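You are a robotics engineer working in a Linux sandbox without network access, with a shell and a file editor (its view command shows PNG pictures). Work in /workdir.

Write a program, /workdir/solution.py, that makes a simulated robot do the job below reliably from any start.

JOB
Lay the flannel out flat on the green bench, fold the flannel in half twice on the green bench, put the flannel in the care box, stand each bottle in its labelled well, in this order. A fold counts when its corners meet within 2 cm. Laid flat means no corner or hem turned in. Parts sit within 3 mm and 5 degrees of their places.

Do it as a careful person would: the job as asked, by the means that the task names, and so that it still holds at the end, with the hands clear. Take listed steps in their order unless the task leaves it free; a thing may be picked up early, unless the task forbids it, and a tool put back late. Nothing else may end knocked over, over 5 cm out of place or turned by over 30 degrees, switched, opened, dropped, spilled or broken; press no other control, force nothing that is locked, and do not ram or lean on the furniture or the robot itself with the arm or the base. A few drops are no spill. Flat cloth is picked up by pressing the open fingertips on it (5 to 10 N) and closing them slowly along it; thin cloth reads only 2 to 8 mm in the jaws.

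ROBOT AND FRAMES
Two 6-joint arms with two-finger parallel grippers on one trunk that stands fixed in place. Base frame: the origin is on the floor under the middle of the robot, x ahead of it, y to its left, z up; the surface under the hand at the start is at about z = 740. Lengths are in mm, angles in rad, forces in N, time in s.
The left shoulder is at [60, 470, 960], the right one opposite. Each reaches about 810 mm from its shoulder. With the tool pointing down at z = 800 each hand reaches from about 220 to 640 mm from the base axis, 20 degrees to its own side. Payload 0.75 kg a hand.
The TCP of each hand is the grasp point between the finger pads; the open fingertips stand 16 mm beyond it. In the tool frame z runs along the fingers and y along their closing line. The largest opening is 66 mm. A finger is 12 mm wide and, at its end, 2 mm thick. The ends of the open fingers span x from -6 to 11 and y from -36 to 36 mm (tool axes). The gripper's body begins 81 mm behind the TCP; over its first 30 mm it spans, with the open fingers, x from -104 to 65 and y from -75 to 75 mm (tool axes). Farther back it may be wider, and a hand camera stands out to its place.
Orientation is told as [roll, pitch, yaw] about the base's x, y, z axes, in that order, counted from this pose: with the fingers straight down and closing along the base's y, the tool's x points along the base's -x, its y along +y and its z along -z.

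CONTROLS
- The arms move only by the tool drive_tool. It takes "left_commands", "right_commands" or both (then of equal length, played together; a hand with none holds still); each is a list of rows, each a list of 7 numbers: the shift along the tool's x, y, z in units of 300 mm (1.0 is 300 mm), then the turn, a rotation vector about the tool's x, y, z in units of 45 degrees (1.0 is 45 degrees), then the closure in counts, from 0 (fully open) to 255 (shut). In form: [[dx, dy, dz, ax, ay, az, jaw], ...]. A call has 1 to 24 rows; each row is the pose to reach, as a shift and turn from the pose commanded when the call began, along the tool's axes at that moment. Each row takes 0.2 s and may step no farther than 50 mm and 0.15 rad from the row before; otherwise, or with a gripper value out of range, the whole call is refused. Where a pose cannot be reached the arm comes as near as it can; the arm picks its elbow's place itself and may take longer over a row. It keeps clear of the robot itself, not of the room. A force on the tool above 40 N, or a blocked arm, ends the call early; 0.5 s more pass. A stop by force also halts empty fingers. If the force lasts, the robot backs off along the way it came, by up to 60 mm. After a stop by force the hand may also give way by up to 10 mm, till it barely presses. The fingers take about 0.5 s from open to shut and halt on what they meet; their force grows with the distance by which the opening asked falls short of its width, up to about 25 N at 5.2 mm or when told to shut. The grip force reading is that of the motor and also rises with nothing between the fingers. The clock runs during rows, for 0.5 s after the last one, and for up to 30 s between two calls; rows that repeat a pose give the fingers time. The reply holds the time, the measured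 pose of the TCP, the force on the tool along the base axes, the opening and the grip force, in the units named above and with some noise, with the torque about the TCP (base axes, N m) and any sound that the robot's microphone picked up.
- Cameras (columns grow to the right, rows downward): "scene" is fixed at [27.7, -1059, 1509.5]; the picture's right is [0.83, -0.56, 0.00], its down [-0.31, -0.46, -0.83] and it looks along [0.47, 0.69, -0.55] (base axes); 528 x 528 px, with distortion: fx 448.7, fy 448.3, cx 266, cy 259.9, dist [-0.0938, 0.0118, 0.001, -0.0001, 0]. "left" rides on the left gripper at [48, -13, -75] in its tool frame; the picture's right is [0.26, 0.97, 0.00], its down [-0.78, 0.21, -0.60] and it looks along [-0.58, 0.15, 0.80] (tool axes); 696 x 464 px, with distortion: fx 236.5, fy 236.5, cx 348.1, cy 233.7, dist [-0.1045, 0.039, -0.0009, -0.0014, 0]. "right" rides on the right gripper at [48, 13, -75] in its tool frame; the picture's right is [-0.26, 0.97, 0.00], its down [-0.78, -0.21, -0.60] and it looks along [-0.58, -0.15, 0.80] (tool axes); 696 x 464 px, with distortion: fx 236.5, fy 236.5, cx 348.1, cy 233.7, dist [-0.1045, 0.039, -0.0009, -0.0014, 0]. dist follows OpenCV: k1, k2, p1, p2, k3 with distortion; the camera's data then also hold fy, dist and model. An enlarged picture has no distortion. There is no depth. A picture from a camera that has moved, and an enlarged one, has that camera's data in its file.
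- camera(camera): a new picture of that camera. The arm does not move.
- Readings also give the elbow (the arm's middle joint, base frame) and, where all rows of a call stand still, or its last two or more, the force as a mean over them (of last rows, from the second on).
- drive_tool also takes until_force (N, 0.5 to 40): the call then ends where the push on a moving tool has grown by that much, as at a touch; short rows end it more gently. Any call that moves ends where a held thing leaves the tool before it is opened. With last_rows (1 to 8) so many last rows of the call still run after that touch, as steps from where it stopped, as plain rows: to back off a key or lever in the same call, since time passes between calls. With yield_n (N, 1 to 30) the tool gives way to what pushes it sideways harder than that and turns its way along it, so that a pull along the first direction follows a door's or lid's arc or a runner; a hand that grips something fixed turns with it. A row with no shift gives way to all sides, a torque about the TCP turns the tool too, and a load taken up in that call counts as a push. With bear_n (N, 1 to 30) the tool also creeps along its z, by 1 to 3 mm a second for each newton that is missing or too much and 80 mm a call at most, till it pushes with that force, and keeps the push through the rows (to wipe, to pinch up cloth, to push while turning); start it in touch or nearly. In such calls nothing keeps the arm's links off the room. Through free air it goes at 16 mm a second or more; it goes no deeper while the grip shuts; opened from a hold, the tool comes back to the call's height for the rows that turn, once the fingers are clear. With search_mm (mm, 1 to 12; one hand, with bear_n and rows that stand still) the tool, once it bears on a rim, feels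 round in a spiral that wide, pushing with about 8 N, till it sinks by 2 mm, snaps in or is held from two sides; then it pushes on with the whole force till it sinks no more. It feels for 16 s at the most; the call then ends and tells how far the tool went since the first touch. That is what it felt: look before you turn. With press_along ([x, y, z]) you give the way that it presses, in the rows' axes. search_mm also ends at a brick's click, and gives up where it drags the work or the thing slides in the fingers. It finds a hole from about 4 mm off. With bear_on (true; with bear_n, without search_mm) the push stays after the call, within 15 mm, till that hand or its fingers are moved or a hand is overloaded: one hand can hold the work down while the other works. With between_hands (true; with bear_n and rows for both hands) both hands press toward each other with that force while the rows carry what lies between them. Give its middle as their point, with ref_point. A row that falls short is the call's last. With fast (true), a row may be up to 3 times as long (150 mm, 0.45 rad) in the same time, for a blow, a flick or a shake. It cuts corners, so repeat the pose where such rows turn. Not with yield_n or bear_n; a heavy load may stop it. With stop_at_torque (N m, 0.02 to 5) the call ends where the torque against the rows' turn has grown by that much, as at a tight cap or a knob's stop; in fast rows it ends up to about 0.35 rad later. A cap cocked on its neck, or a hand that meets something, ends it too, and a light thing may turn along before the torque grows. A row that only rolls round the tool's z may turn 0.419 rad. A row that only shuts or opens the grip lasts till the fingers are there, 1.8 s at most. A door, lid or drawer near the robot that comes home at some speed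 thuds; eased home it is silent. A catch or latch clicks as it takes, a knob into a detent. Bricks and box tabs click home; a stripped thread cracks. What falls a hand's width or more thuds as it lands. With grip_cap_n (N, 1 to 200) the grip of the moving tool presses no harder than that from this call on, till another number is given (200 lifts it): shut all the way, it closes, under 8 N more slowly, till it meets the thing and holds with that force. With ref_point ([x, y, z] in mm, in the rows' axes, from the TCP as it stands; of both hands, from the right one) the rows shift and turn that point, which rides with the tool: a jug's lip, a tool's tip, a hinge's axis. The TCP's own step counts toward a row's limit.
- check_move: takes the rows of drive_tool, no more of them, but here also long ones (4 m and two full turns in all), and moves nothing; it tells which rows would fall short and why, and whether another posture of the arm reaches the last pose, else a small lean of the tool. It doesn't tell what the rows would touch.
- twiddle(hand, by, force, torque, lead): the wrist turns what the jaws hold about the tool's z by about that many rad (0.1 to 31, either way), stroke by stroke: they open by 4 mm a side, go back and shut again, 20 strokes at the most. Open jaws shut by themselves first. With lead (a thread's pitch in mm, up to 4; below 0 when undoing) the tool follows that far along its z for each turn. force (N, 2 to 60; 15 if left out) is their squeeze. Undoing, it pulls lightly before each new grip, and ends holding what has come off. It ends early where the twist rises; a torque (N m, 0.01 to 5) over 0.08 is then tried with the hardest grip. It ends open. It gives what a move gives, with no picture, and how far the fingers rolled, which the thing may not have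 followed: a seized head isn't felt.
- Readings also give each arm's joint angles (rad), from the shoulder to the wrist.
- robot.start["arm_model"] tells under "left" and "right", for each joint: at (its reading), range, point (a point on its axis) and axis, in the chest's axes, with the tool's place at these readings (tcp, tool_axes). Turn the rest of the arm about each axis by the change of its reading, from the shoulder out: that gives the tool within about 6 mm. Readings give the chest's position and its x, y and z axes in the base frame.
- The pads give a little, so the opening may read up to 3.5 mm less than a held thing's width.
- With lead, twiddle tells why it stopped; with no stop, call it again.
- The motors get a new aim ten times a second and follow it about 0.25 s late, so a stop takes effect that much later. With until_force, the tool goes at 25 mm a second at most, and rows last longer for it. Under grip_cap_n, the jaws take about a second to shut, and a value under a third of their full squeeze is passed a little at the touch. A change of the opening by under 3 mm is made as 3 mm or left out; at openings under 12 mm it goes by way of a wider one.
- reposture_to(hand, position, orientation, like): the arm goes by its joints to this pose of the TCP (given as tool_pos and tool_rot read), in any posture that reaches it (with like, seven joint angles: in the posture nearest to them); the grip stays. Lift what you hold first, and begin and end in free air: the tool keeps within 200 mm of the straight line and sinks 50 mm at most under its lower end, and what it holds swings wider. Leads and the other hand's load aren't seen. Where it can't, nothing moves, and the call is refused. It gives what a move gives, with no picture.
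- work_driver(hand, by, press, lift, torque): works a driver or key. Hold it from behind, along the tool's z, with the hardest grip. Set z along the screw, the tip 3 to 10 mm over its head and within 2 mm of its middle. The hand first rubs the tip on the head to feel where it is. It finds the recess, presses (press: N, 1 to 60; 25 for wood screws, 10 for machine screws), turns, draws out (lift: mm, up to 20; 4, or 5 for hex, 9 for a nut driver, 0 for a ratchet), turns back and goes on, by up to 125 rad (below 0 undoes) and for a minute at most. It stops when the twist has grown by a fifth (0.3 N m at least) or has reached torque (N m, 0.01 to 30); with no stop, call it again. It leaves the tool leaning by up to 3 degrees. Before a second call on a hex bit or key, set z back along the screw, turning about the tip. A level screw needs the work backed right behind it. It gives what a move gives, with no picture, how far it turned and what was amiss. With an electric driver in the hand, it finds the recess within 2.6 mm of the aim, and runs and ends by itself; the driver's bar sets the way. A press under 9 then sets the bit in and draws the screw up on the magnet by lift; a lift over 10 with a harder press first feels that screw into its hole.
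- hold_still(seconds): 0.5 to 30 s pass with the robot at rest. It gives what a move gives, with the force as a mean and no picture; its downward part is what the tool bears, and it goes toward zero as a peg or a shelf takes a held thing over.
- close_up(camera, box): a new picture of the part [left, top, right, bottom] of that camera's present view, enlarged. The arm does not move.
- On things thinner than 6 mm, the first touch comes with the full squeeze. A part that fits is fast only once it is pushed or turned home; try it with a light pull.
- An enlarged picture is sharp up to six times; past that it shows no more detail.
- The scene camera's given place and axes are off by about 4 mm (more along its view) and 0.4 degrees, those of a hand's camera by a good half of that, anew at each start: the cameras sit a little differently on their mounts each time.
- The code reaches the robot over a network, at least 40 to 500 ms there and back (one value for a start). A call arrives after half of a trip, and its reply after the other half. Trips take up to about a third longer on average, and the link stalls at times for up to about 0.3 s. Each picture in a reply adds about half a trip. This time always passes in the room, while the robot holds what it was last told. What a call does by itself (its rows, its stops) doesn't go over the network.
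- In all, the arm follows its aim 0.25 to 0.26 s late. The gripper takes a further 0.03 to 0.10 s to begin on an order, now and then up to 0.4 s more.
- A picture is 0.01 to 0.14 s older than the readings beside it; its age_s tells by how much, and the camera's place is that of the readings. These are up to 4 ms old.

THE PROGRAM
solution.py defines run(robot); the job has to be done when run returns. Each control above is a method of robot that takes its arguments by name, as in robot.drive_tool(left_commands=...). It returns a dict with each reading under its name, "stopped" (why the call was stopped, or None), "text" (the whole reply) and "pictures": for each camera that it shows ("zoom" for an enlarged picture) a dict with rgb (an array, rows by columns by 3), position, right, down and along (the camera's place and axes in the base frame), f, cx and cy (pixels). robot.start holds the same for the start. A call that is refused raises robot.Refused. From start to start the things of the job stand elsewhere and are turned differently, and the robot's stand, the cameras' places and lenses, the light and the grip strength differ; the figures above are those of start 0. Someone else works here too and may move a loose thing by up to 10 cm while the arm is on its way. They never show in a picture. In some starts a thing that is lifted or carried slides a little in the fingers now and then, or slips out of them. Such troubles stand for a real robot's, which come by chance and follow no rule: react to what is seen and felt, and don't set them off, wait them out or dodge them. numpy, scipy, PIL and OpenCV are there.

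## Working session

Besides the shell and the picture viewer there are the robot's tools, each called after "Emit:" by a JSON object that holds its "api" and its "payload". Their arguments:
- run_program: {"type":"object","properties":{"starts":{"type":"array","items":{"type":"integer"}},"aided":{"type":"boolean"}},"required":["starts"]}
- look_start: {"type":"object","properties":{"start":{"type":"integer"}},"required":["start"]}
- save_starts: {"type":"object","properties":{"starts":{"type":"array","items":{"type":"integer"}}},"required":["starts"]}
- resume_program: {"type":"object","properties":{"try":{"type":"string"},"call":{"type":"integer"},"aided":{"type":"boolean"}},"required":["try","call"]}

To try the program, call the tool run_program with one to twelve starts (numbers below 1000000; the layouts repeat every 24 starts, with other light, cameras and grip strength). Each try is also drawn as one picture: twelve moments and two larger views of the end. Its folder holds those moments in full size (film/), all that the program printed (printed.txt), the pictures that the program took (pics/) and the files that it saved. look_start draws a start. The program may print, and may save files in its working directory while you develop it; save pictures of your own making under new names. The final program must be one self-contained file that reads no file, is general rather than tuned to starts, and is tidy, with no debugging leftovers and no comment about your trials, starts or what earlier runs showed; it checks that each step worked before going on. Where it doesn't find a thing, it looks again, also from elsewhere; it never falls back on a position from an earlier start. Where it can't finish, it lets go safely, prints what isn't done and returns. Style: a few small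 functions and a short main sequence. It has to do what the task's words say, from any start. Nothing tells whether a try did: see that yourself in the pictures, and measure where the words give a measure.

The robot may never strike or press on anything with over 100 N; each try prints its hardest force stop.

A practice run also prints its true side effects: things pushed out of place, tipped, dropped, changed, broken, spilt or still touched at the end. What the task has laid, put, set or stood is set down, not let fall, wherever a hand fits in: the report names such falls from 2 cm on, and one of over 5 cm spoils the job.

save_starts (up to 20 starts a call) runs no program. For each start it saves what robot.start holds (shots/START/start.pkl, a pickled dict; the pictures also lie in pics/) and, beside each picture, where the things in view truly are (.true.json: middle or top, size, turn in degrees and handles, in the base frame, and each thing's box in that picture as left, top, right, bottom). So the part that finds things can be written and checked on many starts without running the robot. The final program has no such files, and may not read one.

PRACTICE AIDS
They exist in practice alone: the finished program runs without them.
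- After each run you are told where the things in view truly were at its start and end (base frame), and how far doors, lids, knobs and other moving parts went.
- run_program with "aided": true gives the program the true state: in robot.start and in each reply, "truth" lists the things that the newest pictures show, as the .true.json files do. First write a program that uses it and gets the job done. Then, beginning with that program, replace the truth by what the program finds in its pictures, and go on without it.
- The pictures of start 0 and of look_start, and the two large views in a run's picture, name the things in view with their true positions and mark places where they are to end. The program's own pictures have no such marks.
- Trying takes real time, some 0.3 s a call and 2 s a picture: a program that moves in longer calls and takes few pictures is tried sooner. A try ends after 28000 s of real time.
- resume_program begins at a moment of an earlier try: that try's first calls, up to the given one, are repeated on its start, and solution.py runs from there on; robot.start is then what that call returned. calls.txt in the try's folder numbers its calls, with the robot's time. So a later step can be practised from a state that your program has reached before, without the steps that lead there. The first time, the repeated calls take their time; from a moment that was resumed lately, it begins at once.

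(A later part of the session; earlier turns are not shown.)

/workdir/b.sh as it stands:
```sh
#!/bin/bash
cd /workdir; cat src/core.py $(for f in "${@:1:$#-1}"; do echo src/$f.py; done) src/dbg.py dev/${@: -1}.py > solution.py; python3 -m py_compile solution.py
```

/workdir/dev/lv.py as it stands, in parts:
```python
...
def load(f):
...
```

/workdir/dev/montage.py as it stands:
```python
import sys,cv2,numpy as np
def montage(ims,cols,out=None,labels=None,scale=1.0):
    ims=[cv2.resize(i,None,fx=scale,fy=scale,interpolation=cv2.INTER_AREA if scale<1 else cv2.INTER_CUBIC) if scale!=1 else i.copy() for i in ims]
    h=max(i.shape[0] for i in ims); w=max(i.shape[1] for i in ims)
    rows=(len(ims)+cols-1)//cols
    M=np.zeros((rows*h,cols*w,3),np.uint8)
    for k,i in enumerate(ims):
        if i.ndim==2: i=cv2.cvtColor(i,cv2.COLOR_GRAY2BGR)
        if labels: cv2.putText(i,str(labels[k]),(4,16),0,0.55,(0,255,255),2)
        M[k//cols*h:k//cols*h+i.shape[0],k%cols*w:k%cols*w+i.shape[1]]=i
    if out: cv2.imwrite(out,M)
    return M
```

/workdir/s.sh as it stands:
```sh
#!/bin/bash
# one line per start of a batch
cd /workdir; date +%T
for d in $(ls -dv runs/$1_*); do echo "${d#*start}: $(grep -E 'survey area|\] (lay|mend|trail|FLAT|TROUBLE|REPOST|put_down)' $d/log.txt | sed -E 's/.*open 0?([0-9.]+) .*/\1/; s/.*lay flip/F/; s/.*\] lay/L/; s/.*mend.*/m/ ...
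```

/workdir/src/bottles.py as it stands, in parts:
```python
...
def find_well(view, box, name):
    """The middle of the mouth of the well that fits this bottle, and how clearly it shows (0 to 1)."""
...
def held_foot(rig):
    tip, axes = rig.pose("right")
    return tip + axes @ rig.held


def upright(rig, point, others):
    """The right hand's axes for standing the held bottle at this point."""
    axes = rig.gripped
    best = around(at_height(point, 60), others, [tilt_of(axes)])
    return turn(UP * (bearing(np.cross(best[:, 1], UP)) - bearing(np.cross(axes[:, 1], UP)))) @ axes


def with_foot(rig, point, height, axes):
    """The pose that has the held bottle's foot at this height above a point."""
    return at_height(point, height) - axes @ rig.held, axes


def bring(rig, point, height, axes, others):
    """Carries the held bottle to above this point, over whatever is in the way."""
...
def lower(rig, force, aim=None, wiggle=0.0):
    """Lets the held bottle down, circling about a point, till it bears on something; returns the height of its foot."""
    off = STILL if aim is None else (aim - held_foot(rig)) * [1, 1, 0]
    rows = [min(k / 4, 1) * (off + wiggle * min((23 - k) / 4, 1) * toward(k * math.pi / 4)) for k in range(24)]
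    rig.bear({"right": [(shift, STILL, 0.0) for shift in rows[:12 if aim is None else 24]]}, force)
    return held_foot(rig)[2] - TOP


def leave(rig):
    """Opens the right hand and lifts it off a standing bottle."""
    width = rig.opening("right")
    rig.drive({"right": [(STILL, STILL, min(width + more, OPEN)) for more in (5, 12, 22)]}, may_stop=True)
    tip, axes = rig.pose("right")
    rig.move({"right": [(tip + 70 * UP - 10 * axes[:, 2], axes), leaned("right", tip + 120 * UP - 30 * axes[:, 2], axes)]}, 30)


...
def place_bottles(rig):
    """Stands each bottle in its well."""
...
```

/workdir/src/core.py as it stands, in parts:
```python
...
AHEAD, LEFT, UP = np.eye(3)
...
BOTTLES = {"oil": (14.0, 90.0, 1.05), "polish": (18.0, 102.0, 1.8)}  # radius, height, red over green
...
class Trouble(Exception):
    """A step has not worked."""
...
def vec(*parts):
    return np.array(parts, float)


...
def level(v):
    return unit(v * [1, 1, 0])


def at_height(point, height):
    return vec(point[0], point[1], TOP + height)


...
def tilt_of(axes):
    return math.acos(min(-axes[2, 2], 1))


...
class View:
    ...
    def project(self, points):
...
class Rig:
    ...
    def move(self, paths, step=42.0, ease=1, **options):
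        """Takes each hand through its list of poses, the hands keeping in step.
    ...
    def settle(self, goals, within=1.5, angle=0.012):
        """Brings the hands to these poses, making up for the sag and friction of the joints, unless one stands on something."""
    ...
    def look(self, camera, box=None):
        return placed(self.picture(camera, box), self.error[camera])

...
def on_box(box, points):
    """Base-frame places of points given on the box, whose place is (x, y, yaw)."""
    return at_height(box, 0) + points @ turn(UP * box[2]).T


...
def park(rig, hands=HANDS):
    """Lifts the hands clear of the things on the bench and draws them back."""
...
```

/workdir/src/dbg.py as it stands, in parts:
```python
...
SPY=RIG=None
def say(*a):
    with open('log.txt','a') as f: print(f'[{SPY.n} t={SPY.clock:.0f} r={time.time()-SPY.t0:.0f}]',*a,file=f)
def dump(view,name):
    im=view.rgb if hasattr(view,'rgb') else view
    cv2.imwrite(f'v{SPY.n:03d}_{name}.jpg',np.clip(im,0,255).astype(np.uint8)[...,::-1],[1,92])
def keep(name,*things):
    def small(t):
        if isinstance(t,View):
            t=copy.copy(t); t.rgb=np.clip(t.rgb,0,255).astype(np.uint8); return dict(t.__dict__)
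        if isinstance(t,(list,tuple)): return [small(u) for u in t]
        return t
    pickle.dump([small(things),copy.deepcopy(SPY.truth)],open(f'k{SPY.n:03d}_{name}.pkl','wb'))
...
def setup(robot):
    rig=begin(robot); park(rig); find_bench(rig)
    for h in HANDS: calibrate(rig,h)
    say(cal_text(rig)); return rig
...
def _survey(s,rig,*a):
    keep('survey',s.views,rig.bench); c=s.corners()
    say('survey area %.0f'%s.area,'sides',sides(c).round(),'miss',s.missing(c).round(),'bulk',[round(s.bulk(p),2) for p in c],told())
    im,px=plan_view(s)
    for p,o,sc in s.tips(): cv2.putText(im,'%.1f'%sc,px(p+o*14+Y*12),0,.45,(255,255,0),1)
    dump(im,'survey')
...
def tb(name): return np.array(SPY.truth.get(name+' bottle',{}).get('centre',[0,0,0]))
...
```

```bash
cd /workdir; ./s.sh 067; for s in 40 41 42; do echo == $s; sed -n '/boxed/,$p' runs/067_start$s/log.txt | cut -c1-170 | head -70; done
```

```text
20:26:19
24: .17 L .56 L .98 m .97 L .96 L .96 m m .97 L .96 L .99 .99 .26 .27 
25: .28 L .51 L .99 .99 ! p ! 
26: .24 L .52 L .98 m .98 .98 .26 .26 
28: .24 t .37 L .67 L .82 L ! p .82 L .81 L .94 m .95 L .97 m .96 F .83 .83 ! p 
31: .26 t .28 L .73 t .39 L .52 t .5 L .92 L .96 m m .96 t .35 m .35 .35 ! p 
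33: .25 t .39 L .4 t .27 t .42 t ! p .41 t .52 L .49 L .47 L .44 ! p .44 .44 .44 ! p ! ! 
36: .24 t .44 L .93 L .95 t .43 .43 L .61 L .6 L .44 t .38 L .5 .5 ! p 
37: .23 t .37 L .55 L .93 L .98 .98 ! p 
40: .23 t .43 L .52 L .47 L .8 L .79 L .78 L .79 L .95 L .95 L .95 .95 .27 .27 ! ! 
41: .22 t .42 L .78 L .83 L .86 L .93 m .96 F .85 m .84 L .93 L .94 .94 .26 .26 ! ! 
42: .25 t .37 L .74 L .71 L .77 L .95 m m m .95 L .97 m .96 F .87 .87 .87 .33 .31 ! p ! 
44: .3 L .51 L .99 .99 .26 .26 
== 40
[455 t=872 r=2044] boxed [[289, -169, 757], [287, -183, 757], [301, -180, 745], [294, -188, 746]] open 0.27 top 776.0 [11, 14, 14, 19, 20, 23]
[455 t=872 r=2044] gaps [66.1, 28.3]
[458 t=875 r=2047] box [ 363.2 -242.4] 0.0 [368.0, -244.0, 744.0]
[459 t=875 r=2048] {'oil': 0.0, 'polish': 0.0}
[465 t=881 r=2053] bottles {'oil': ([615.0, -320.0], 3), 'polish': ([561.0, -449.0], 10)}
[468 t=884 r=2056] well polish [ -52.5 -131.2   26. ] clear 0.67
[470 t=887 r=2059] fit polish err [-6.9  2. ] moved [-17.5   0.3] contrast 0.68 True
[472 t=889 r=2060] fit polish err [-6.6  1.9] moved [ 0.3 -0.1] contrast 0.99 True
[477 t=896 r=2065] fit polish err [-6.7  1.9] moved [-0.1  1. ] contrast 0.92 False
[477 t=896 r=2065] picked polish held [-1.5  0.6 47.1] tilt 0.01 gap 34.3
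[480 t=900 r=2069] well polish [ -51.8 -131.2   26. ] clear 0.62
[487 t=913 r=2078] lowered to 25.8 (0,) [-6.2, -2.0, 10.9]
[488 t=918 r=2084] lowered to 25.6 (2,) [-1.0, 0.3, 13.5]
[489 t=924 r=2092] lowered to 22.5 (3,) [-4.8, -2.8, 16.0]
[490 t=930 r=2100] lowered to 22.9 (5,) [-8.9, -3.8, 18.6]
[494 t=933 r=2106] well polish [ -50.3 -130.8   26. ] clear 0.52
[501 t=946 r=2120] lowered to 24.0 (0,) [-4.5, -1.6, 10.7]
[502 t=952 r=2128] lowered to 23.9 (2,) [-0.1, -1.5, 13.1]
[503 t=957 r=2136] lowered to 23.8 (3,) [-1.2, -0.7, 17.4]
[504 t=963 r=2146] lowered to 22.1 (5,) [-10.6, -3.9, 24.9]
[508 t=967 r=2152] well polish [ -49.5 -130.2   26. ] clear 0.49
[515 t=979 r=2163] lowered to 24.8 (0,) [-2.6, 0.1, 9.8]
[516 t=984 r=2171] lowered to 23.1 (2,) [-5.4, -1.7, 18.6]
[517 t=990 r=2177] lowered to 22.5 (3,) [-3.2, -0.3, 16.0]
[518 t=996 r=2183] lowered to 21.4 (5,) [-8.9, -2.1, 22.2]
[518 t=996 r=2183] TROUBLE the polish bottle does not go into its well
[522 t=1004 r=2190] lowered to 0.8 () [-2.7, 0.1, 5.6]
[527 t=1010 r=2196] box [ 365.6 -241.2] 0.005 [370.0, -243.0, 744.0]
[528 t=1010 r=2196] {'oil': 0.01, 'polish': 0.0}
[546 t=1029 r=2217] bottles {'oil': ([615.0, -320.0], 3)}
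[549 t=1032 r=2222] well oil [  57.2 -131.2   26. ] clear 0.58
[551 t=1036 r=2224] fit oil err [-6.1  1.7] moved [-4.6 -1. ] contrast 0.95 True
[553 t=1037 r=2226] fit oil err [-6.3  1.8] moved [-0.2  0.1] contrast 0.99 True
[562 t=1048 r=2234] fit oil err [-6.3  2.5] moved [0.  1.7] contrast 0.94 False
[562 t=1048 r=2234] picked oil held [ 1.8  1.5 34.4] tilt 0.07 gap 26.2
[567 t=1054 r=2240] well oil [  58.  -131.2   26. ] clear 0.79
[574 t=1066 r=2251] lowered to 7.7 (0,) [-1.1, -1.0, 5.0]
[575 t=1072 r=2258] lowered to 3.5 (2,) [-3.3, -1.1, 11.9]
[580 t=1079 r=2265] box [ 368.  -240.5] 0.015 [373.0, -242.0, 744.0]
[581 t=1079 r=2266] {'oil': 1.64, 'polish': 0.12}
[599 t=1096 r=2286] bottles {}
[599 t=1096 r=2286] TROUBLE not every bottle is seen standing in its well
[601 t=1100 r=2290] end [[293, -168, 757], [291, -182, 758], [305, -179, 745], [298, -187, 746]] open 0.27 top 774.0 [11, 14, 15, 19, 20, 23]
== 41
[408 t=749 r=1760] boxed [[296, -289, 762], [295, -281, 754], [296, -280, 751], [296, -279, 749]] open 0.26 top 763.0 [2, 3, 5, 11, 14, 16]
[408 t=749 r=1760] gaps [66.0, 28.2]
[411 t=751 r=1764] box [ 372.  -343.4] 0.003 [368.0, -344.0, 744.0]
[412 t=751 r=1765] {'oil': 0.0, 'polish': 0.0}
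[418 t=756 r=1771] bottles {'oil': ([547.0, -345.0], 2), 'polish': ([556.0, -453.0], 9)}
[421 t=759 r=1774] well polish [ -52.8 -131.3   26. ] clear 0.61
[423 t=762 r=1776] fit polish err [1.2 1.3] moved [-8.2  4.3] contrast 0.78 True
[425 t=764 r=1778] fit polish err [0.9 1.3] moved [-0.3 -0. ] contrast 0.89 True
[430 t=770 r=1782] fit polish err [1.2 1.1] moved [ 0.3 -0.2] contrast 1.00 False
[430 t=770 r=1782] picked polish held [-0.7 -0.6 48. ] tilt 0.00 gap 34.8
[433 t=774 r=1788] well polish [ -54.1 -130.7   26. ] clear 0.59
[440 t=786 r=1799] lowered to 3.8 (0,) [-2.5, -0.5, 14.9]
[445 t=791 r=1804] box [ 376.1 -343.1] 0.02 [372.0, -344.0, 744.0]
[446 t=791 r=1805] {'oil': 0.0, 'polish': 1.45}
[452 t=797 r=1812] bottles {'oil': ([550.0, -345.0], 5)}
[455 t=800 r=1816] well oil [  56.8 -131.7   26. ] clear 0.64
[457 t=803 r=1819] fit oil err [ 1.5 -0.3] moved [-4.  -1.4] contrast 0.92 True
[459 t=804 r=1821] fit oil err [1.5 0.3] moved [0.  0.6] contrast 0.97 True
[468 t=814 r=1830] fit oil err [2.  1.3] moved [ 0.5 -1. ] contrast 0.85 False
[468 t=814 r=1830] picked oil held [-2.7 -0.1 34.9] tilt 0.01 gap 26.5
[470 t=817 r=1834] well oil [  56.  -131.2   26. ] clear 0.83
[477 t=829 r=1848] lowered to 24.9 (0,) [-2.4, -0.5, 8.6]
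[478 t=835 r=1856] lowered to 24.4 (2,) [-0.8, 0.2, 11.1]
[479 t=840 r=1865] lowered to 22.7 (3,) [-2.2, 0.1, 12.4]
[480 t=846 r=1875] lowered to 13.3 (5,) [-5.3, 0.2, 4.6]
[484 t=849 r=1880] well oil [  58.5 -130.5   26. ] clear 0.83
[491 t=861 r=1892] lowered to 24.7 (0,) [-2.1, -1.1, 9.8]
[492 t=867 r=1898] lowered to 24.0 (2,) [0.7, -0.8, 12.0]
[493 t=872 r=1906] lowered to 22.7 (3,) [-2.5, -1.0, 14.0]
[494 t=878 r=1913] lowered to 21.6 (5,) [-9.6, -0.6, 18.7]
[498 t=881 r=1919] well oil [  59.5 -130.    26. ] clear 0.83
[505 t=894 r=1932] lowered to 24.3 (0,) [-4.8, -0.6, 11.7]
[506 t=899 r=1939] lowered to 23.9 (2,) [-0.3, -1.2, 10.7]
[507 t=904 r=1944] lowered to 22.5 (3,) [-2.9, 0.1, 13.7]
[508 t=910 r=1951] lowered to 21.2 (5,) [-9.8, 0.3, 17.7]
[508 t=910 r=1951] TROUBLE the oil bottle does not go into its well
[515 t=920 r=1962] lowered to -0.1 () [-3.3, -0.1, 8.9]
[520 t=926 r=1968] box [ 378.9 -342.6] 0.026 [375.0, -343.0, 744.0]
[521 t=926 r=1969] {'oil': 0.0, 'polish': 1.51}
[539 t=943 r=1987] bottles {}
[539 t=943 r=1987] TROUBLE not every bottle is seen standing in its well
[541 t=946 r=1990] end [[302, -290, 762], [300, -282, 754], [302, -280, 751], [301, -279, 749]] open 0.26 top 763.0 [2, 4, 6, 11, 15, 17]
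== 42
```

```bash
cd /workdir; ls runs/067_start40 | head -80 | tr '\n' ' '; ls runs/067_start40/pics | tail -60 | tr '\n' ' '; sed -n '470,520p' runs/067_start40/calls.txt | cut -c1-160 | head -30
```

```text
calls.txt film film.png k090_survey.pkl k104_survey.pkl k136_survey.pkl k169_survey.pkl k200_survey.pkl k226_survey.pkl k256_survey.pkl k282_survey.pkl k313_survey.pkl k336_survey.pkl k359_survey.pkl k422_survey.pkl k434_survey.pkl log.txt pics printed.txt solution.py v090_survey.jpg v104_survey.jpg v136_survey.jpg v169_survey.jpg v200_survey.jpg v226_survey.jpg v256_survey.jpg v282_survey.jpg v313_survey.jpg v336_survey.jpg v359_survey.jpg v360_FLAT.jpg v376_fold1.jpg v403_end_taken.jpg v418_fold2.jpg v422_survey.jpg v429_turned.jpg v434_survey.jpg v455_boxed.jpg v468_well.jpg v480_well.jpg v494_well.jpg v508_well.jpg v549_well.jpg v567_well.jpg v601_end.jpg 591_right.json 591_right.png 592_zoom.json 592_zoom.png 594_left.json 594_left.png 595_zoom.json 595_zoom.png 597_right.json 597_right.png 598_zoom.json 598_zoom.png 600_right.json 600_right.png 601_zoom.json 601_zoom.png 604_right.json 604_right.png 605_zoom.json 605_zoom.png 607_right.json 607_right.png 609_right.json 609_right.png 618_right.json 618_right.png 623_right.json 623_right.png 635_right.json 635_right.png 636_zoom.json 636_zoom.png 637_zoom.json 637_zoom.png 639_right.json 639_right.png 640_zoom.json 640_zoom.png 642_right.json 642_right.png 643_zoom.json 643_zoom.png 646_right.json 646_right.png 647_zoom.json 647_zoom.png 649_left.json 649_left.png 650_zoom.json 650_zoom.png 652_right.json 652_right.png 653_zoom.json 653_zoom.png 655_right.json 655_right.png 656_zoom.json 656_zoom.png 658_zoom.json 658_zoom.png 470 887.6 s camera
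471 889.0 s drive_tool
472 889.3 s camera
473 890.4 s drive_tool
474 891.9 s drive_tool
475 893.0 s drive_tool
476 895.5 s drive_tool
477 895.9 s camera
478 899.4 s drive_tool
479 900.4 s drive_tool
480 900.7 s camera
481 902.1 s drive_tool
482 903.1 s drive_tool
483 904.1 s drive_tool
484 905.0 s drive_tool
485 906.1 s drive_tool
486 907.1 s drive_tool
487 912.7 s drive_tool
488 918.4 s drive_tool
489 923.9 s drive_tool
490 929.5 s drive_tool
491 931.4 s drive_tool
492 932.4 s drive_tool
493 933.4 s drive_tool
494 933.7 s camera
495 935.1 s drive_tool
496 936.1 s drive_tool
497 937.1 s drive_tool
498 938.1 s drive_tool
499 939.2 s drive_tool
```

```bash
cd /workdir; cat > dev/pm.py <<'E'
# montage of pictures of a run: pm.py run cols scale x0 y0 x1 y1 numbers...
import sys,glob,cv2
sys.path.insert(0,'/workdir/dev')
from montage import montage
cols,sc=int(sys.argv[1]),float(sys.argv[2]); x0,y0,x1,y1=map(int,sys.argv[3:7]); ims=[];labs=[]
for a in sys.argv[7:]:
    d,ns=a.split(':')
    for n in ns.split(','):
        f=glob.glob(f'/workdir/runs/{d}/pics/{int(n):03d}_*.png')[0]; ims.append(cv2.imread(f)[y0:y1,x0:x1]); labs.append(d[-2:]+' '+n)
montage(ims,cols,'/workdir/dev/m0.png',labs,sc)
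E
ls runs/067_start40/pics/*right.png | sed 's/.*pics.//; s/_right.png//' | tail -28 | tr '\n' ' '; echo; ls runs/067_start41/pics/*right.png | sed 's/.*pics.//; s/_right.png//' | tail -28 | tr '\n' ' '; grep -c camera runs/067_start40/calls.txt
```

```text
487 509 513 517 520 523 525 530 533 548 562 581 585 588 591 597 600 604 607 609 618 623 635 639 642 646 652 655 
403 418 434 437 460 464 467 470 473 475 480 484 495 499 502 505 508 510 520 522 536 551 573 577 580 583 589 592 106
```

```bash
cd /workdir; python3 dev/pm.py 4 1.0 200 100 560 464 067_start40:530,533,548,562 067_start41:475,480,484,495 067_start41:499,502,505,508
```

```text
(no output)
```

View /workdir/dev/m0.png

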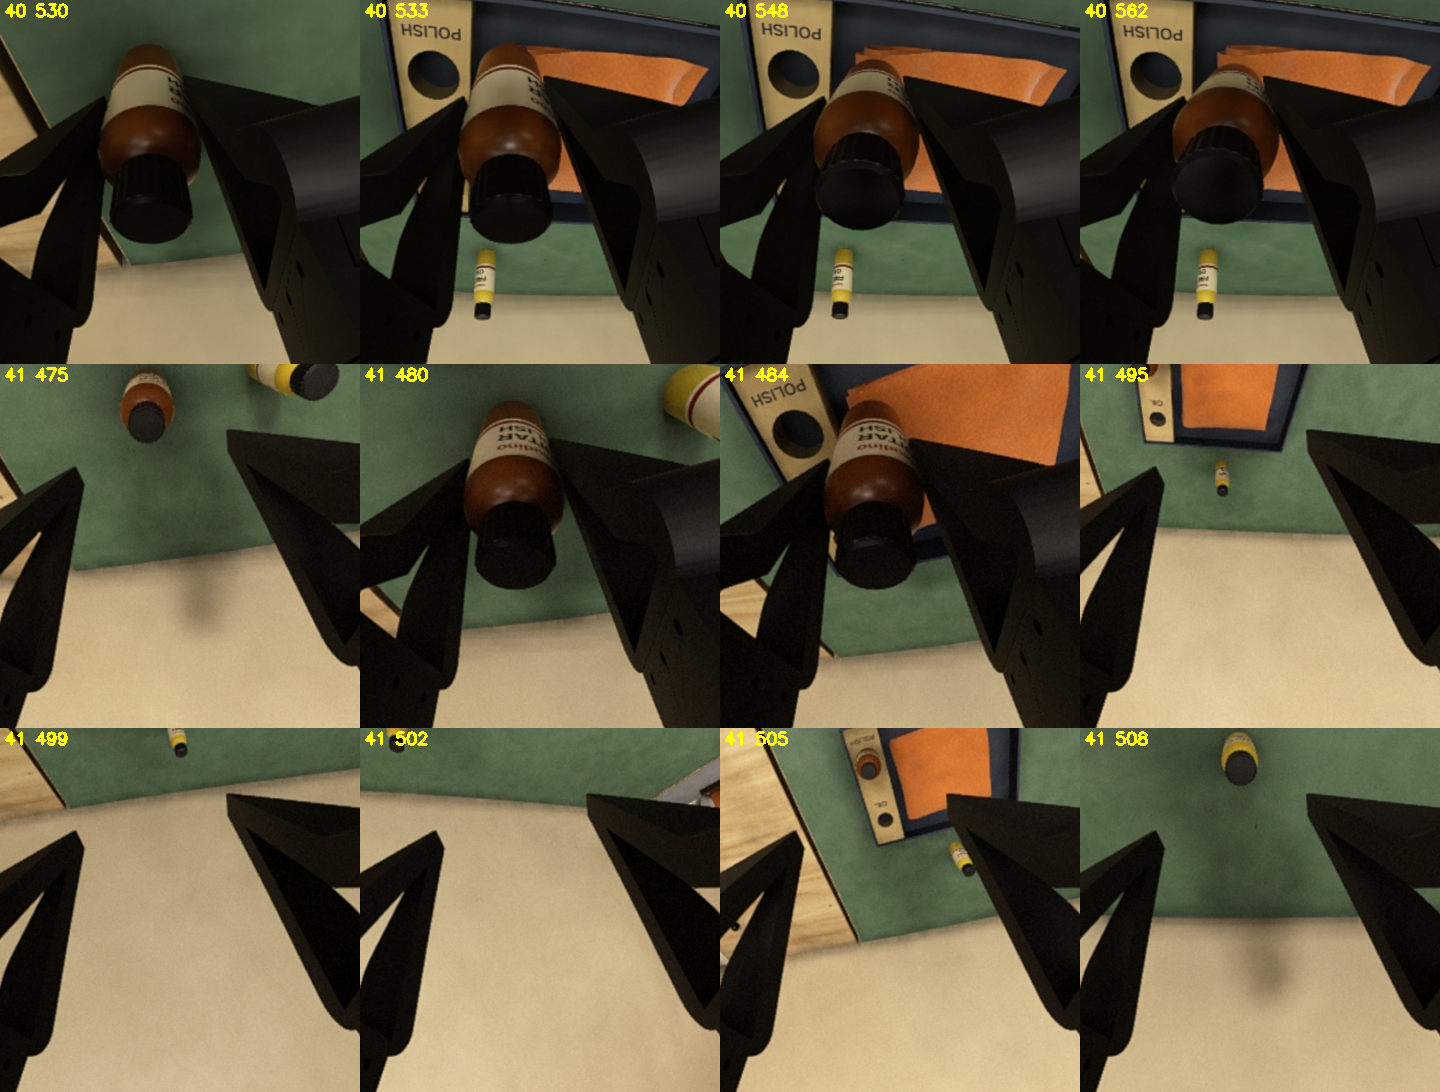

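```bash
cd /workdir; for d in $(ls -dv runs/0[5-7]*); do grep -q 'picked' $d/log.txt 2>/dev/null && echo "${d#runs/}: $(grep -E 'picked|lowered to.*\([0-9]' $d/log.txt | sed -E 's/.*picked (.).*tilt ([0-9.]+).*/| \1 \2/; s/.*lowered to ([-0-9.]+) .*/\1/' | tr '\n' ' ')"; done; grep -l search_mm runs/*/solution.py | tail -3
```

```text
059_start3: | o 0.04 | p 0.52 | p 0.01 
059_start10: | o 0.23 | p 0.93 | p 0.15 
059_start15: | p 0.00 | o 0.55 | o 0.00 
059_start23: | p 0.00 | o 0.32 | o 0.00 
060_start3: | o 0.04 
060_start10: | o 0.23 
060_start15: | p 0.00 
060_start23: | p 0.01 | o 0.31 | o 0.01 
061_start3: | o 0.04 2.9 | p 0.51 -0.8 | p 0.00 3.2 
061_start10: | o 0.23 23.0 3.4 | p 0.93 -0.7 | p 0.16 24.9 4.9 
061_start15: | p 0.01 6.9 | o 0.56 -0.9 | o 0.00 12.4 3.4 
061_start23: | p 0.00 23.4 3.6 | o 0.31 -0.3 | o 0.00 25.7 25.7 25.7 23.6 2.2 
067_start24: | o 0.23 3.1 | p 0.47 | p 0.00 22.5 5.3 
067_start25: | o 0.40 | o 0.00 6.7 6.7 6.7 6.5 26.8 9.5 9.5 9.3 | o 0.00 25.7 25.4 23.5 5.1 | p 0.00 24.8 23.9 3.1 
067_start26: | p 0.07 22.3 3.6 | o 0.44 | o 0.00 3.3 
067_start28: | o 0.01 | o 0.01 26.1 5.5 | p 0.04 4.6 
067_start31: | o 0.24 | o 0.01 23.4 3.5 | p 0.08 4.4 
067_start33: | p 0.88 | p 0.16 
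067_start36: | p 0.24 | o 0.64 | o 0.01 24.4 3.5 | p 0.00 3.0 
067_start37: | p 0.24 | p 0.01 22.2 3.1 | o 0.19 3.4 
067_start40: | p 0.03 | p 0.01 25.8 25.6 22.5 22.9 24.0 23.9 23.8 22.1 24.8 23.1 22.5 21.4 | o 0.07 7.7 3.5 
067_start41: | p 0.44 | p 0.00 3.8 | o 0.01 24.9 24.4 22.7 13.3 24.7 24.0 22.7 21.6 24.3 23.9 22.5 21.2 
067_start42: | o 0.20 | p 0.69 | o 0.16 23.2 3.8 | p 0.24 25.6 23.9 23.0 21.5 24.4 23.7 21.9 20.7 23.3 22.7 22.0 20.1 | p 0.23 4.2 
067_start44: | p 0.93 | p 0.00 3.7 | o 0.00 23.4 4.8 
runs/059_start15/solution.py
runs/059_start23/solution.py
runs/059_start3/solution.py
```

```bash
cd /workdir; python3 - <<'E'
import pickle
t=pickle.load(open('runs/067_start41/k'+sorted(__import__('os').listdir('runs/067_start41'))[3][1:],'rb'))[1] if 0 else None
import glob
t=pickle.load(open(sorted(glob.glob('runs/067_start41/k*_survey.pkl'))[-1],'rb'))[1]
for k,v in t.items(): print(k,str(v)[:420])
E
ls dev | tr '\n' ' '
```

```text
flannel {'name': 'flannel', 'centre': [397.0, 113.0, 744.0], 'corners': [[329.0, 191.0, 748.0], [326.0, 35.0, 752.0], [475.0, 36.0, 754.0], [470.0, 192.0, 745.0]], 'top_z': 757.0, 'own_corners': [[329.0, 182.0, 757.0], [329.0, 191.0, 748.0], [327.0, 185.0, 747.0], [327.0, 182.0, 745.0]], 'lies_open': 0.26}
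green bench {'name': 'green bench', 'top': [498.0, -80.0, 740.0], 'size': [1080.0, 580.0], 'yaw': -90.0}
care box {'name': 'care box', 'top': [368.0, -344.0, 744.0], 'size': [270.0, 216.0, 32.0], 'yaw': -90.0, 'centre': [368.0, -370.0, 756.0], 'tilt': 0, 'foot_top_z': [740.0, 772.0]}
polish bottle {'name': 'polish bottle', 'centre': [547.0, -450.0, 791.0], 'size': [36.0, 36.0, 102.0], 'yaw': -42.0, 'tilt': 0, 'foot_top_z': [740.0, 842.0]}
oil bottle {'name': 'oil bottle', 'centre': [545.0, -346.0, 785.0], 'size': [28.0, 28.0, 90.0], 'yaw': -8.0, 'tilt': 0, 'foot_top_z': [740.0, 830.0]}
saddle {'name': 'saddle', 'centre': [558.0, -880.0, 747.0], 'size': [16.0, 13.0, 15.0], 'yaw': -83.0, 'tilt': 0, 'foot_top_z': [740.0, 755.0]}
height wheel {'name': 'height wheel', 'centre': [363.0, -945.0, 744.0], 'size': [22.0, 22.0, 8.0], 'yaw': -90.0, 'tilt': 0, 'foot_top_z': [740.0, 748.0]}
tailpiece {'name': 'tailpiece', 'centre': [473.0, -935.0, 747.0], 'size': [19.0, 98.0, 14.0], 'yaw': -92.0, 'tilt': 0, 'foot_top_z': [740.0, 754.0]}
bridge bar {'name': 'bridge bar', 'centre': [473.0, -995.0, 745.0], 'size': [26.0, 112.0, 11.0], 'yaw': -88.0, 'tilt': 0, 'foot_top_z': [740.0, 751.0]}
blue lead {'name': 'blue lead', 'centre': [299.0, 650.0, 743.0], 'corners': [[258.0, 690.0, 742.0], [252.0, 611.0, 742.0], [381.0, 590.0, 747.0], [381.0, 710.0, 747.0]], 'top_z': 747.0}
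blue plug {'name': 'blue plug', 'centre': [416.0, 590.0, 747.0], 'size': [14.0, 14.0, 74.0], 'yaw': -90.0, 'tilt': 90, 'foot_top_z': [740.0, 754.0]}
white plug {'name': 'white plug', 'centre': [410.0, 759.0, 746.0], 'size': [12.0, 12.0, 46.0], 'yaw': -90.0, 'tilt': 90, 'foot_top_z': [739.0, 753.0]}
a1.py a10.py a11.py a2.py a3.py a4.py a5.py a6.py a7.py a8.py a9.py b1.py cal.pkl cal.py cloth_v1.py dbg_v1.py e1.py e10.py e11.py e12.py e13.py e14.py e15.py e16.py e17.py e18.py e19.py e2.py e20.py e21.py e22.py e23.py e24.py e25.py e26.py e27.py e28.py e29.py e3.py e30.py e31.py e32.py e4.py e5.py e6.py e7.py e8.py e9.py ears.py f1.py fl.py g1.py g10.py g11.py g12.py g2.py g3.py g30.py g31.py g32.py g33.py g34.py g35.py g36.py g37.py g38.py g4.py g5.py gl.py kin.py lib.py lib2.py lv.py m0.png m1.png mb.py montage.py mv.py o20.py off.py off2.py parts pm.py st.py t1.py t2.py t3.py t4.py t5.py t6.py t7.py t8.py tab.py w1.py wr.py x.py 
```

```bash
cd /workdir; cat > dev/b2.py <<'E'
def stand_in_well(rig, name, well, others):
    axes = upright(rig, well, others)
    side=level(axes[:,1]); front=np.cross(side,UP)*np.sign(np.cross(side,UP)@axes[:,0])
    F=np.array([front,side,UP])
    beside = 54 * level(axes[:, 1]) - 110 * math.sin(tilt_of(axes)) * level(axes[:, 2])
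    def tru():
        b=SPY.truth['care box']; bx=np.r_[b['top'][:2],np.radians(b['yaw']+90)]
        return F@(tb(name)-on_box(bx,vec(-52.5 if name=='polish' else 57,-131.2,0)))-vec(0,0,BOTTLES[name][1]/2), SPY.truth[name+' bottle']['tilt']
    bring(rig, well + beside, 48, axes, others)
    well, clearness = find_well(rig.look("right"), rig.box, name)
    say('AT beside',F@(held_foot(rig)-at_height(well,0)),tru())
    rig.move({"right": [with_foot(rig, well-30*front, 46, axes)]})
    rig.settle({"right": with_foot(rig, well-30*front, 36, axes)}, 1.5)
    v=rig.look('right'); w2,c=find_well(v, rig.box, name)
    say('AT front',F@(held_foot(rig)-at_height(well,0)),tru(),'well moved',F@(w2-well),c)
    u=v.project(held_foot(rig)+20*front); dump(rig.look('right',[u[0]-75,max(u[1]-60,0),u[0]+75,max(u[1]-60,0)+110]),'zoomA')
    rig.settle({"right": with_foot(rig, well, 31, axes)}, 1.0)
    z=rig.look('right',[u[0]-75,max(u[1]-60,0),u[0]+75,max(u[1]-60,0)+110]); dump(z,'zoomB'); keep('zoom',z,held_foot(rig),well)
    say('AT aim',F@(held_foot(rig)-at_height(well,0)),tru())
    for wiggle in (0,2,3):
        h=lower(rig, 8, well, wiggle); rig.look('right')
        say('AT low',F@(held_foot(rig)-at_height(well,0)),tru())
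        if h<12: break
    if h<12: return leave(rig)
    rig.move({"right": [with_foot(rig, well, 46, axes)]})
    raise Trouble('miss')
def run(robot):
    rig=setup(robot)
    try: place_bottles(rig); say('BOTTLES')
    except Trouble: pass
    park(rig)
E
./b.sh cloth bottles fold b2
```

```text
(no output)
```

Emit:
{"api": "run_program", "payload": {"starts": [40,41,42,25,23], "aided": true}}

```text
start 40: the program ran to its end; ended at 761 s after 549 calls; force stops 0; side effects: none; picture: runs/080_start40/film.png
truly, at the start (base frame, mm): flannel middle [432.0, 366.0, 761.0], its own corners [[471.0, 359.0, 741.0], [432.0, 270.0, 745.0], [371.0, 322.0, 747.0], [386.0, 498.0, 741.0]], 23% lying open; green bench top [498.0, 20.0, 740.0], turned -90.0 degrees; care box top [368.0, -244.0, 744.0], turned -90.0 degrees; polish bottle middle [532.0, -155.0, 791.0], turned -52.0 degrees; oil bottle middle [616.0, -323.0, 785.0], turned 44.0 degrees; saddle middle [408.0, -780.0, 747.0], turned -95.0 degrees; saddle middle [458.0, -780.0, 747.0], turned -91.0 degrees; height wheel middle [363.0, -845.0, 744.0], turned -90.0 degrees; saddle middle [508.0, -780.0, 747.0], turned -87.0 degrees; tailpiece middle [473.0, -835.0, 747.0], turned -92.0 degrees; saddle middle [558.0, -780.0, 747.0], turned -83.0 degrees; bridge bar middle [473.0, -895.0, 745.0], turned -88.0 degrees; wooden thumb rest middle [578.0, -865.0, 748.0], turned -90.0 degrees; black knurled knob middle [633.0, -840.0, 749.0], turned -90.0 degrees
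truly, at the end (base frame, mm): flannel middle [432.0, 366.0, 761.0], its own corners [[471.0, 359.0, 741.0], [432.0, 270.0, 745.0], [371.0, 322.0, 747.0], [386.0, 498.0, 741.0]], 23% lying open; green bench top [498.0, 20.0, 740.0], turned -90.0 degrees; care box top [374.0, -242.0, 744.0], turned -89.0 degrees; polish bottle middle [326.0, -373.0, 795.0], turned -59.0 degrees; oil bottle middle [435.0, -372.0, 789.0], turned 49.0 degrees; care box middle [375.0, -268.0, 756.0], turned -89.0 degrees; blue plug middle [416.0, 690.0, 747.0], turned -90.0 degrees; blue lead middle [299.0, 750.0, 743.0]

start 41: the program ran to its end; ended at 578 s after 453 calls; force stops 0; side effects: none; picture: runs/080_start41/film.png
truly, at the start (base frame, mm): flannel middle [385.0, 196.0, 764.0], its own corners [[425.0, 187.0, 741.0], [365.0, 105.0, 741.0], [322.0, 176.0, 741.0], [371.0, 345.0, 755.0]], 22% lying open; green bench top [498.0, -80.0, 740.0], turned -90.0 degrees; care box top [368.0, -344.0, 744.0], turned -90.0 degrees; polish bottle middle [663.0, -259.0, 791.0], turned -25.0 degrees; oil bottle middle [545.0, -346.0, 785.0], turned -8.0 degrees; saddle middle [408.0, -880.0, 747.0], turned -95.0 degrees; height wheel middle [363.0, -945.0, 744.0], turned -90.0 degrees; saddle middle [458.0, -880.0, 747.0], turned -91.0 degrees; saddle middle [508.0, -880.0, 747.0], turned -87.0 degrees; tailpiece middle [473.0, -935.0, 747.0], turned -92.0 degrees; saddle middle [558.0, -880.0, 747.0], turned -83.0 degrees; bridge bar middle [473.0, -995.0, 745.0], turned -88.0 degrees
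truly, at the end (base frame, mm): flannel middle [385.0, 196.0, 764.0], its own corners [[425.0, 187.0, 741.0], [365.0, 105.0, 741.0], [322.0, 176.0, 741.0], [371.0, 345.0, 755.0]], 22% lying open; green bench top [498.0, -80.0, 740.0], turned -90.0 degrees; care box top [373.0, -344.0, 744.0], turned -89.0 degrees; polish bottle middle [323.0, -476.0, 795.0], turned -36.0 degrees; oil bottle middle [434.0, -474.0, 789.0], turned -18.0 degrees; blue lead middle [299.0, 650.0, 743.0]; care box middle [373.0, -370.0, 756.0], turned -89.0 degrees; blue plug middle [416.0, 590.0, 747.0], turned -90.0 degrees

start 42: the program ran to its end; ended at 536 s after 453 calls; force stops 0; side effects: none; picture: runs/080_start42/film.png
truly, at the start (base frame, mm): flannel middle [461.0, 294.0, 762.0], its own corners [[525.0, 290.0, 741.0], [500.0, 189.0, 743.0], [392.0, 263.0, 745.0], [476.0, 431.0, 741.0]], 25% lying open; green bench top [598.0, 20.0, 740.0], turned -90.0 degrees; care box top [468.0, -244.0, 744.0], turned -90.0 degrees; polish bottle middle [680.0, -195.0, 791.0], turned -58.0 degrees; oil bottle middle [502.0, -76.0, 785.0], turned -84.0 degrees; saddle middle [508.0, -780.0, 747.0], turned -95.0 degrees; height wheel middle [463.0, -845.0, 744.0], turned -90.0 degrees; saddle middle [558.0, -780.0, 747.0], turned -91.0 degrees; tailpiece middle [573.0, -835.0, 747.0], turned -92.0 degrees; saddle middle [608.0, -780.0, 747.0], turned -87.0 degrees; bridge bar middle [573.0, -895.0, 745.0], turned -88.0 degrees; saddle middle [658.0, -780.0, 747.0], turned -83.0 degrees; wooden thumb rest middle [678.0, -865.0, 748.0], turned -90.0 degrees
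truly, at the end (base frame, mm): flannel middle [461.0, 294.0, 762.0], its own corners [[525.0, 290.0, 741.0], [500.0, 189.0, 743.0], [392.0, 263.0, 745.0], [476.0, 431.0, 741.0]], 25% lying open; green bench top [598.0, 20.0, 740.0], turned -90.0 degrees; care box top [469.0, -245.0, 744.0], turned -90.0 degrees; polish bottle middle [416.0, -376.0, 795.0], turned -65.0 degrees; oil bottle middle [615.0, -536.0, 753.0], turned -92.0 degrees; blue lead middle [399.0, 750.0, 743.0]; care box middle [468.0, -271.0, 756.0], turned -90.0 degrees; blue plug middle [516.0, 690.0, 747.0], turned -90.0 degrees; blue plug middle [516.0, 810.0, 747.0], turned -90.0 degrees

start 25: the program ran to its end; ended at 183 s after 176 calls; force stops 0; side effects: none; picture: runs/080_start25/film.png
truly, at the start (base frame, mm): flannel middle [423.0, 139.0, 761.0], its own corners [[462.0, 102.0, 741.0], [398.0, 39.0, 748.0], [372.0, 92.0, 751.0], [474.0, 277.0, 744.0]], 28% lying open; green bench top [498.0, -80.0, 740.0], turned -90.0 degrees; care box top [368.0, -344.0, 744.0], turned -90.0 degrees; polish bottle middle [543.0, -327.0, 791.0], turned -174.0 degrees; oil bottle middle [656.0, -238.0, 785.0], turned -60.0 degrees; care box middle [368.0, -370.0, 756.0], turned -90.0 degrees
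truly, at the end (base frame, mm): flannel middle [423.0, 139.0, 761.0], its own corners [[462.0, 102.0, 741.0], [398.0, 39.0, 748.0], [372.0, 92.0, 751.0], [474.0, 277.0, 744.0]], 28% lying open; green bench top [498.0, -80.0, 740.0], turned -90.0 degrees; care box top [368.0, -344.0, 744.0], turned -90.0 degrees; polish bottle middle [316.0, -476.0, 795.0], turned 169.0 degrees; oil bottle middle [426.0, -476.0, 789.0], turned -80.0 degrees; blue lead middle [299.0, 650.0, 743.0]; care box middle [368.0, -370.0, 756.0], turned -90.0 degrees; blue plug middle [416.0, 590.0, 747.0], turned -90.0 degrees

start 23: the program ran to its end; ended at 268 s after 170 calls; force stops 0; side effects: none; picture: runs/080_start23/film.png
truly, at the start (base frame, mm): flannel middle [481.0, 212.0, 763.0], its own corners [[515.0, 192.0, 741.0], [446.0, 121.0, 745.0], [416.0, 186.0, 741.0], [515.0, 359.0, 742.0]], 26% lying open; green bench top [498.0, -80.0, 740.0], turned -90.0 degrees; care box top [368.0, -344.0, 744.0], turned -90.0 degrees; polish bottle middle [528.0, -308.0, 791.0], turned 105.0 degrees; oil bottle middle [637.0, -235.0, 785.0], turned 59.0 degrees; saddle middle [408.0, -880.0, 747.0], turned -95.0 degrees; saddle middle [458.0, -880.0, 747.0], turned -91.0 degrees; height wheel middle [363.0, -945.0, 744.0], turned -90.0 degrees; saddle middle [508.0, -880.0, 747.0], turned -87.0 degrees; tailpiece middle [473.0, -935.0, 747.0], turned -92.0 degrees; saddle middle [558.0, -880.0, 747.0], turned -83.0 degrees
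truly, at the end (base frame, mm): flannel middle [481.0, 212.0, 763.0], its own corners [[515.0, 192.0, 741.0], [446.0, 121.0, 745.0], [416.0, 186.0, 741.0], [515.0, 359.0, 742.0]], 26% lying open; green bench top [498.0, -80.0, 740.0], turned -90.0 degrees; care box top [370.0, -344.0, 744.0], turned -90.0 degrees; polish bottle middle [320.0, -476.0, 795.0], turned 85.0 degrees; oil bottle middle [430.0, -474.0, 789.0], turned 35.0 degrees; blue plug middle [416.0, 590.0, 747.0], turned -90.0 degrees; blue lead middle [299.0, 650.0, 743.0]; blue plug middle [416.0, 710.0, 747.0], turned -90.0 degrees; white plug middle [409.0, 759.0, 746.0], turned -90.0 degrees; saddle middle [408.0, -880.0, 747.0], turned -95.0 degrees
```

```bash
cd /workdir; for s in 25 23 40 41 42; do echo == $s; grep -E 'AT |picked|TROUBLE' runs/080_start$s/log.txt | cut -c1-150 | sed 's/^\[[^]]*\] //; s/array//g' | head -19; done
```

```text
== 25
picked polish held [-2.1  2.  49.1] tilt 0.01 gap 34.4
AT beside [-1.5 53.4 48.2] (([-1.4, 53.2, 49. ]), 0)
AT front [-28.8   1.2  36.1] (([-29.5,  -0.2,  37. ]), 0) well moved [-1.1  0.   0. ] 0.7123026
AT aim [ 0.1 -0.6 31.3] (([-0.5, -0.8, 32. ]), 0)
AT low [-1.1  0.6 21.6] (([-1.5,  0.2, 22. ]), 1)
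AT low [-2.6  0.1  2.9] (([-0.5, -0.8,  4. ]), 0)
picked oil held [17.3  0.8 31.1] tilt 0.39 gap 26.3
picked oil held [-1.   1.5 36.5] tilt 0.00 gap 26.3
AT beside [ 0.1 55.  48. ] (([-2.2, 55.2, 48. ]), 0)
AT front [-27.5  -0.2  33.9] (([-31. ,  -0.4,  34. ]), 1) well moved [0.3 0.2 0. ] 0.75577253
AT aim [ 0.1 -0.3 30.7] (([-2. , -0.8, 31. ]), 0)
AT low [-5.3 -0.4 24.9] (([-6. , -0.7, 26. ]), 2)
AT low [-4.1 -0.2 24.7] (([-5. , -0.7, 25. ]), 3)
AT low [5.  0.8 4.3] (([3. , 0.2, 5. ]), 7)
== 23
picked polish held [-2.5  0.8 46.6] tilt 0.00 gap 34.3
AT beside [ 1.5 53.8 47.8] (([-0.4, 54.2, 47. ]), 1)
AT front [-28.7  -0.1  35.9] (([-31.5,   0.8,  35. ]), 0) well moved [-0.3 -0.3  0. ] 0.6402037
AT aim [-0.7 -0.5 30.6] (([-2.5,  0.3, 31. ]), 1)
AT low [-2.7 -0.7  3.6] (([-2.5,  0.3,  4. ]), 0)
picked oil held [17.   0.8 36.1] tilt 0.32 gap 26.2
picked oil held [-0.1  1.2 37.6] tilt 0.00 gap 26.2
AT beside [-0.3 54.2 49.2] (([-2.3, 54.2, 49. ]), 1)
AT front [-30.9  -0.6  35.8] (([-34. ,  -0.3,  36. ]), 0) well moved [0.6 0.2 0. ] 0.6734589
AT aim [ 0.5 -0.6 31.7] (([-2. ,  0.2, 32. ]), 0)
AT low [-2.2  0.4 23.4] (([-4. ,  0.3, 24. ]), 0)
AT low [-1.4  1.2  3.2] (([-3. ,  1.2,  4. ]), 1)
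== 40
picked polish held [ 2.6  1.3 46.4] tilt 0.04 gap 34.6
AT beside [ 4.6 53.3 48.5] (([ 2.8, 52.7, 49. ]), 0)
AT front [-30.5  -0.4  36.7] (([-32.1,  -1.4,  36. ]), 0) well moved [-0.4  0.   0. ] 0.7468464
AT aim [-0.1  0.3 30.2] (([-2.4, -0.7, 31. ]), 0)
AT low [-3.7 -0.5 25.9] (([-4.3, -1.4, 25. ]), 1)
AT low [-3.4 -0.5 25.1] (([-3.3, -1.1, 25. ]), 2)
AT low [ 4.3  0.  22.2] (([ 3.9, -0.4, 22. ]), 11)
TROUBLE miss
picked polish held [-0.7  1.2 47.2] tilt 0.01 gap 34.6
AT beside [-0.8 53.4 48. ] (([-3.5, 52.4, 48. ]), 0)
AT front [-28.9   1.5  36.1] (([-32.8,   0.5,  35. ]), 1) well moved [ 0.  -0.1  0. ] 0.75804764
AT aim [ 2.1  0.5 32.3] (([-1.5, -0.4, 32. ]), 0)
AT low [-0.4  1.  23.8] (([-2.8,  0.2, 23. ]), 1)
AT low [-4.9 -0.1  4. ] (([-0.6,  1. ,  4. ]), 0)
picked oil held [ 2.3  1.4 34.8] tilt 0.08 gap 26.2
AT beside [ 7.8 53.9 48.8] (([ 6.8, 52.8, 49. ]), 0)
AT front [-30.8  -0.6  35.3] (([-32.5,  -1.3,  35. ]), 0) well moved [0. 0. 0.] 0.6017996
AT aim [ 0.2 -0.1 31.6] (([-1.4, -1.2, 32. ]), 0)
AT low [-6.6 -0.3 25.5] (([-6.5, -1.6, 26. ]), 2)
== 41
picked oil held [-0.4 -0.1 36.5] tilt 0.00 gap 26.5
AT beside [-0.7 51.7 47.5] (([-2.2, 52.2, 48. ]), 1)
AT front [-29.8   0.   35.1] (([-32. ,  -0.3,  36. ]), 0) well moved [-0.5  0.   0. ] 0.76669264
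AT aim [-0.3 -1.1 32.5] (([-2. , -0.8, 33. ]), 0)
AT low [-6.9 -0.8 24.6] (([-8. , -0.7, 26. ]), 2)
AT low [-3.7 -0.6 24.2] (([-4. ,  0.3, 25. ]), 3)
AT low [ 3.3  0.2 21.4] (([ 3. ,  1.2, 22. ]), 12)
TROUBLE miss
picked oil held [-1.7 -0.1 35. ] tilt 0.01 gap 26.5
AT beside [ 0.2 53.3 46.9] (([-2.2, 53.2, 47. ]), 0)
AT front [-30.4  -0.4  35.8] (([-33. ,  -0.3,  36. ]), 0) well moved [0. 0. 0.] 0.78069764
AT aim [ 1.5  1.3 31.2] (([-2. ,  1.2, 32. ]), 0)
AT low [-6.2  1.  25.4] (([-8. ,  1.3, 26. ]), 1)
AT low [-6.5  0.6 25.2] (([-6. ,  0.3, 25. ]), 3)
AT low [ 4.   0.2 21.5] (([ 5. ,  0.1, 22. ]), 13)
TROUBLE miss
picked oil held [ 0.6 -0.1 38.7] tilt 0.00 gap 26.5
AT beside [ 1.8 54.  47.2] (([-1.2, 54.2, 47. ]), 0)
AT front [-29.8  -0.1  34.3] (([-33. ,   0.7,  35. ]), 0) well moved [-0.7 -0.3  0. ] 0.7629551
== 42
picked oil held [10.4  0.8 35.3] tilt 0.20 gap 26.3
AT beside [20.7 54.8 48.6] (([20.4, 54.5, 49. ]), 1)
AT front [-29.8  -0.7  36.5] (([-31.4,  -1.2,  37. ]), 0) well moved [-1.  0.  0.] 0.39514306
AT aim [-1.7 -0.6 32.7] (([-1.8, -1.2, 33. ]), 2)
AT low [-12.5  -1.4  25.1] (([-10.8,  -2. ,  26. ]), 2)
AT low [-1.2 -0.9 22.5] (([ 1.3, -1.6, 24. ]), 10)
AT low [ 1.8 -0.6 20.9] (([ 4.3, -1. , 22. ]), 13)
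TROUBLE miss
picked oil held [ 5.5  1.  32.1] tilt 0.20 gap 26.3
AT beside [22.4 53.4 48.2] (([20. , 52.2, 47. ]), 0)
AT front [-28.    0.2  32.1] (([-30.4,  -0.9,  32. ]), 0) well moved [-0.8  0.1  0. ] 0.4622865
AT aim [ 0.8 -1.1 30.8] (([-1.8, -1.2, 31. ]), 1)
AT low [-10.1  -0.3  25.9] (([-9.1, -0.6, 26. ]), 2)
AT low [-7.1  0.  25.4] (([-5.1,  0.2, 25. ]), 6)
AT low [ 5.   0.2 19.8] (([ 8.2, -0.2, 20. ]), 21)
TROUBLE miss
picked polish held [42.9  1.  34. ] tilt 0.68 gap 34.3
picked polish held [11.2  0.9 45.2] tilt 0.20 gap 34.6
AT beside [22.3 52.3 47.8] (([20.7, 52.3, 47. ]), 0)
```

```bash
cd /workdir; for d in $(ls -dv runs/0[5-8]*); do grep -q picked $d/log.txt 2>/dev/null && grep -A3 'picked' $d/log.txt | grep -E 'STOP|slipped|thud' | sed "s|^|${d#runs/} |" | cut -c1-200; done; echo; grep -h -E 'STOP|TEXT' runs/06[0-9]*/log.txt runs/07*/log.txt | sed -E 's/^\[[^]]*\] //; s/[0-9.]+/N/g' | cut -c1-110 | sort | uniq -c | sort -rn | head -12; grep -c 'slid' runs/*/printed.txt | grep -v ':0' | head -3
```

```text
059_start3 [152 t=205 r=179] STOP stopped in row 12 (right hand): it sank and bears again, or is held from two sides; the commanded pose is now the measured one
059_start10 [182 t=258 r=228] STOP stopped in row 12 (right hand): it sank and bears again, or is held from two sides; the commanded pose is now the measured one
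059_start23 [87 t=154 r=134] STOP stopped in row 12 (right hand): it sank and bears again, or is held from two sides; the commanded pose is now the measured one
067_start33 [371 t=751 r=1579] TEXT right joints allow a turn about the tool's z of: [2.967, -2.967] | heard: thud

     19 TEXT left hand out of reach, approached as far as the arm can: row N (row N: joint N at its end (N is at the s
      7 TEXT left hand out of reach, approached as far as the arm can: row N (row N: joint N, N at its end (N is at th
      5 TEXT right hand out of reach, approached as far as the arm can: row N (row N: joint N at its end (N is at the 
      5 STOP stopped in row N (right hand): the held thing left the tool; the commanded pose is now the measured one
      5 STOP stopped in row N (left hand): the force on the tool passed its limit at N N (the readings are from after 
      2 TEXT right hand out of reach, approached as far as the arm can: row N (row N: the arm is stretched; short by N
      2 STOP stopped in row N (left hand): the held thing left the tool; the commanded pose is now the measured one
      1 TEXT right joints allow a turn about the tool's z of: [N, -N] | heard: thud
```

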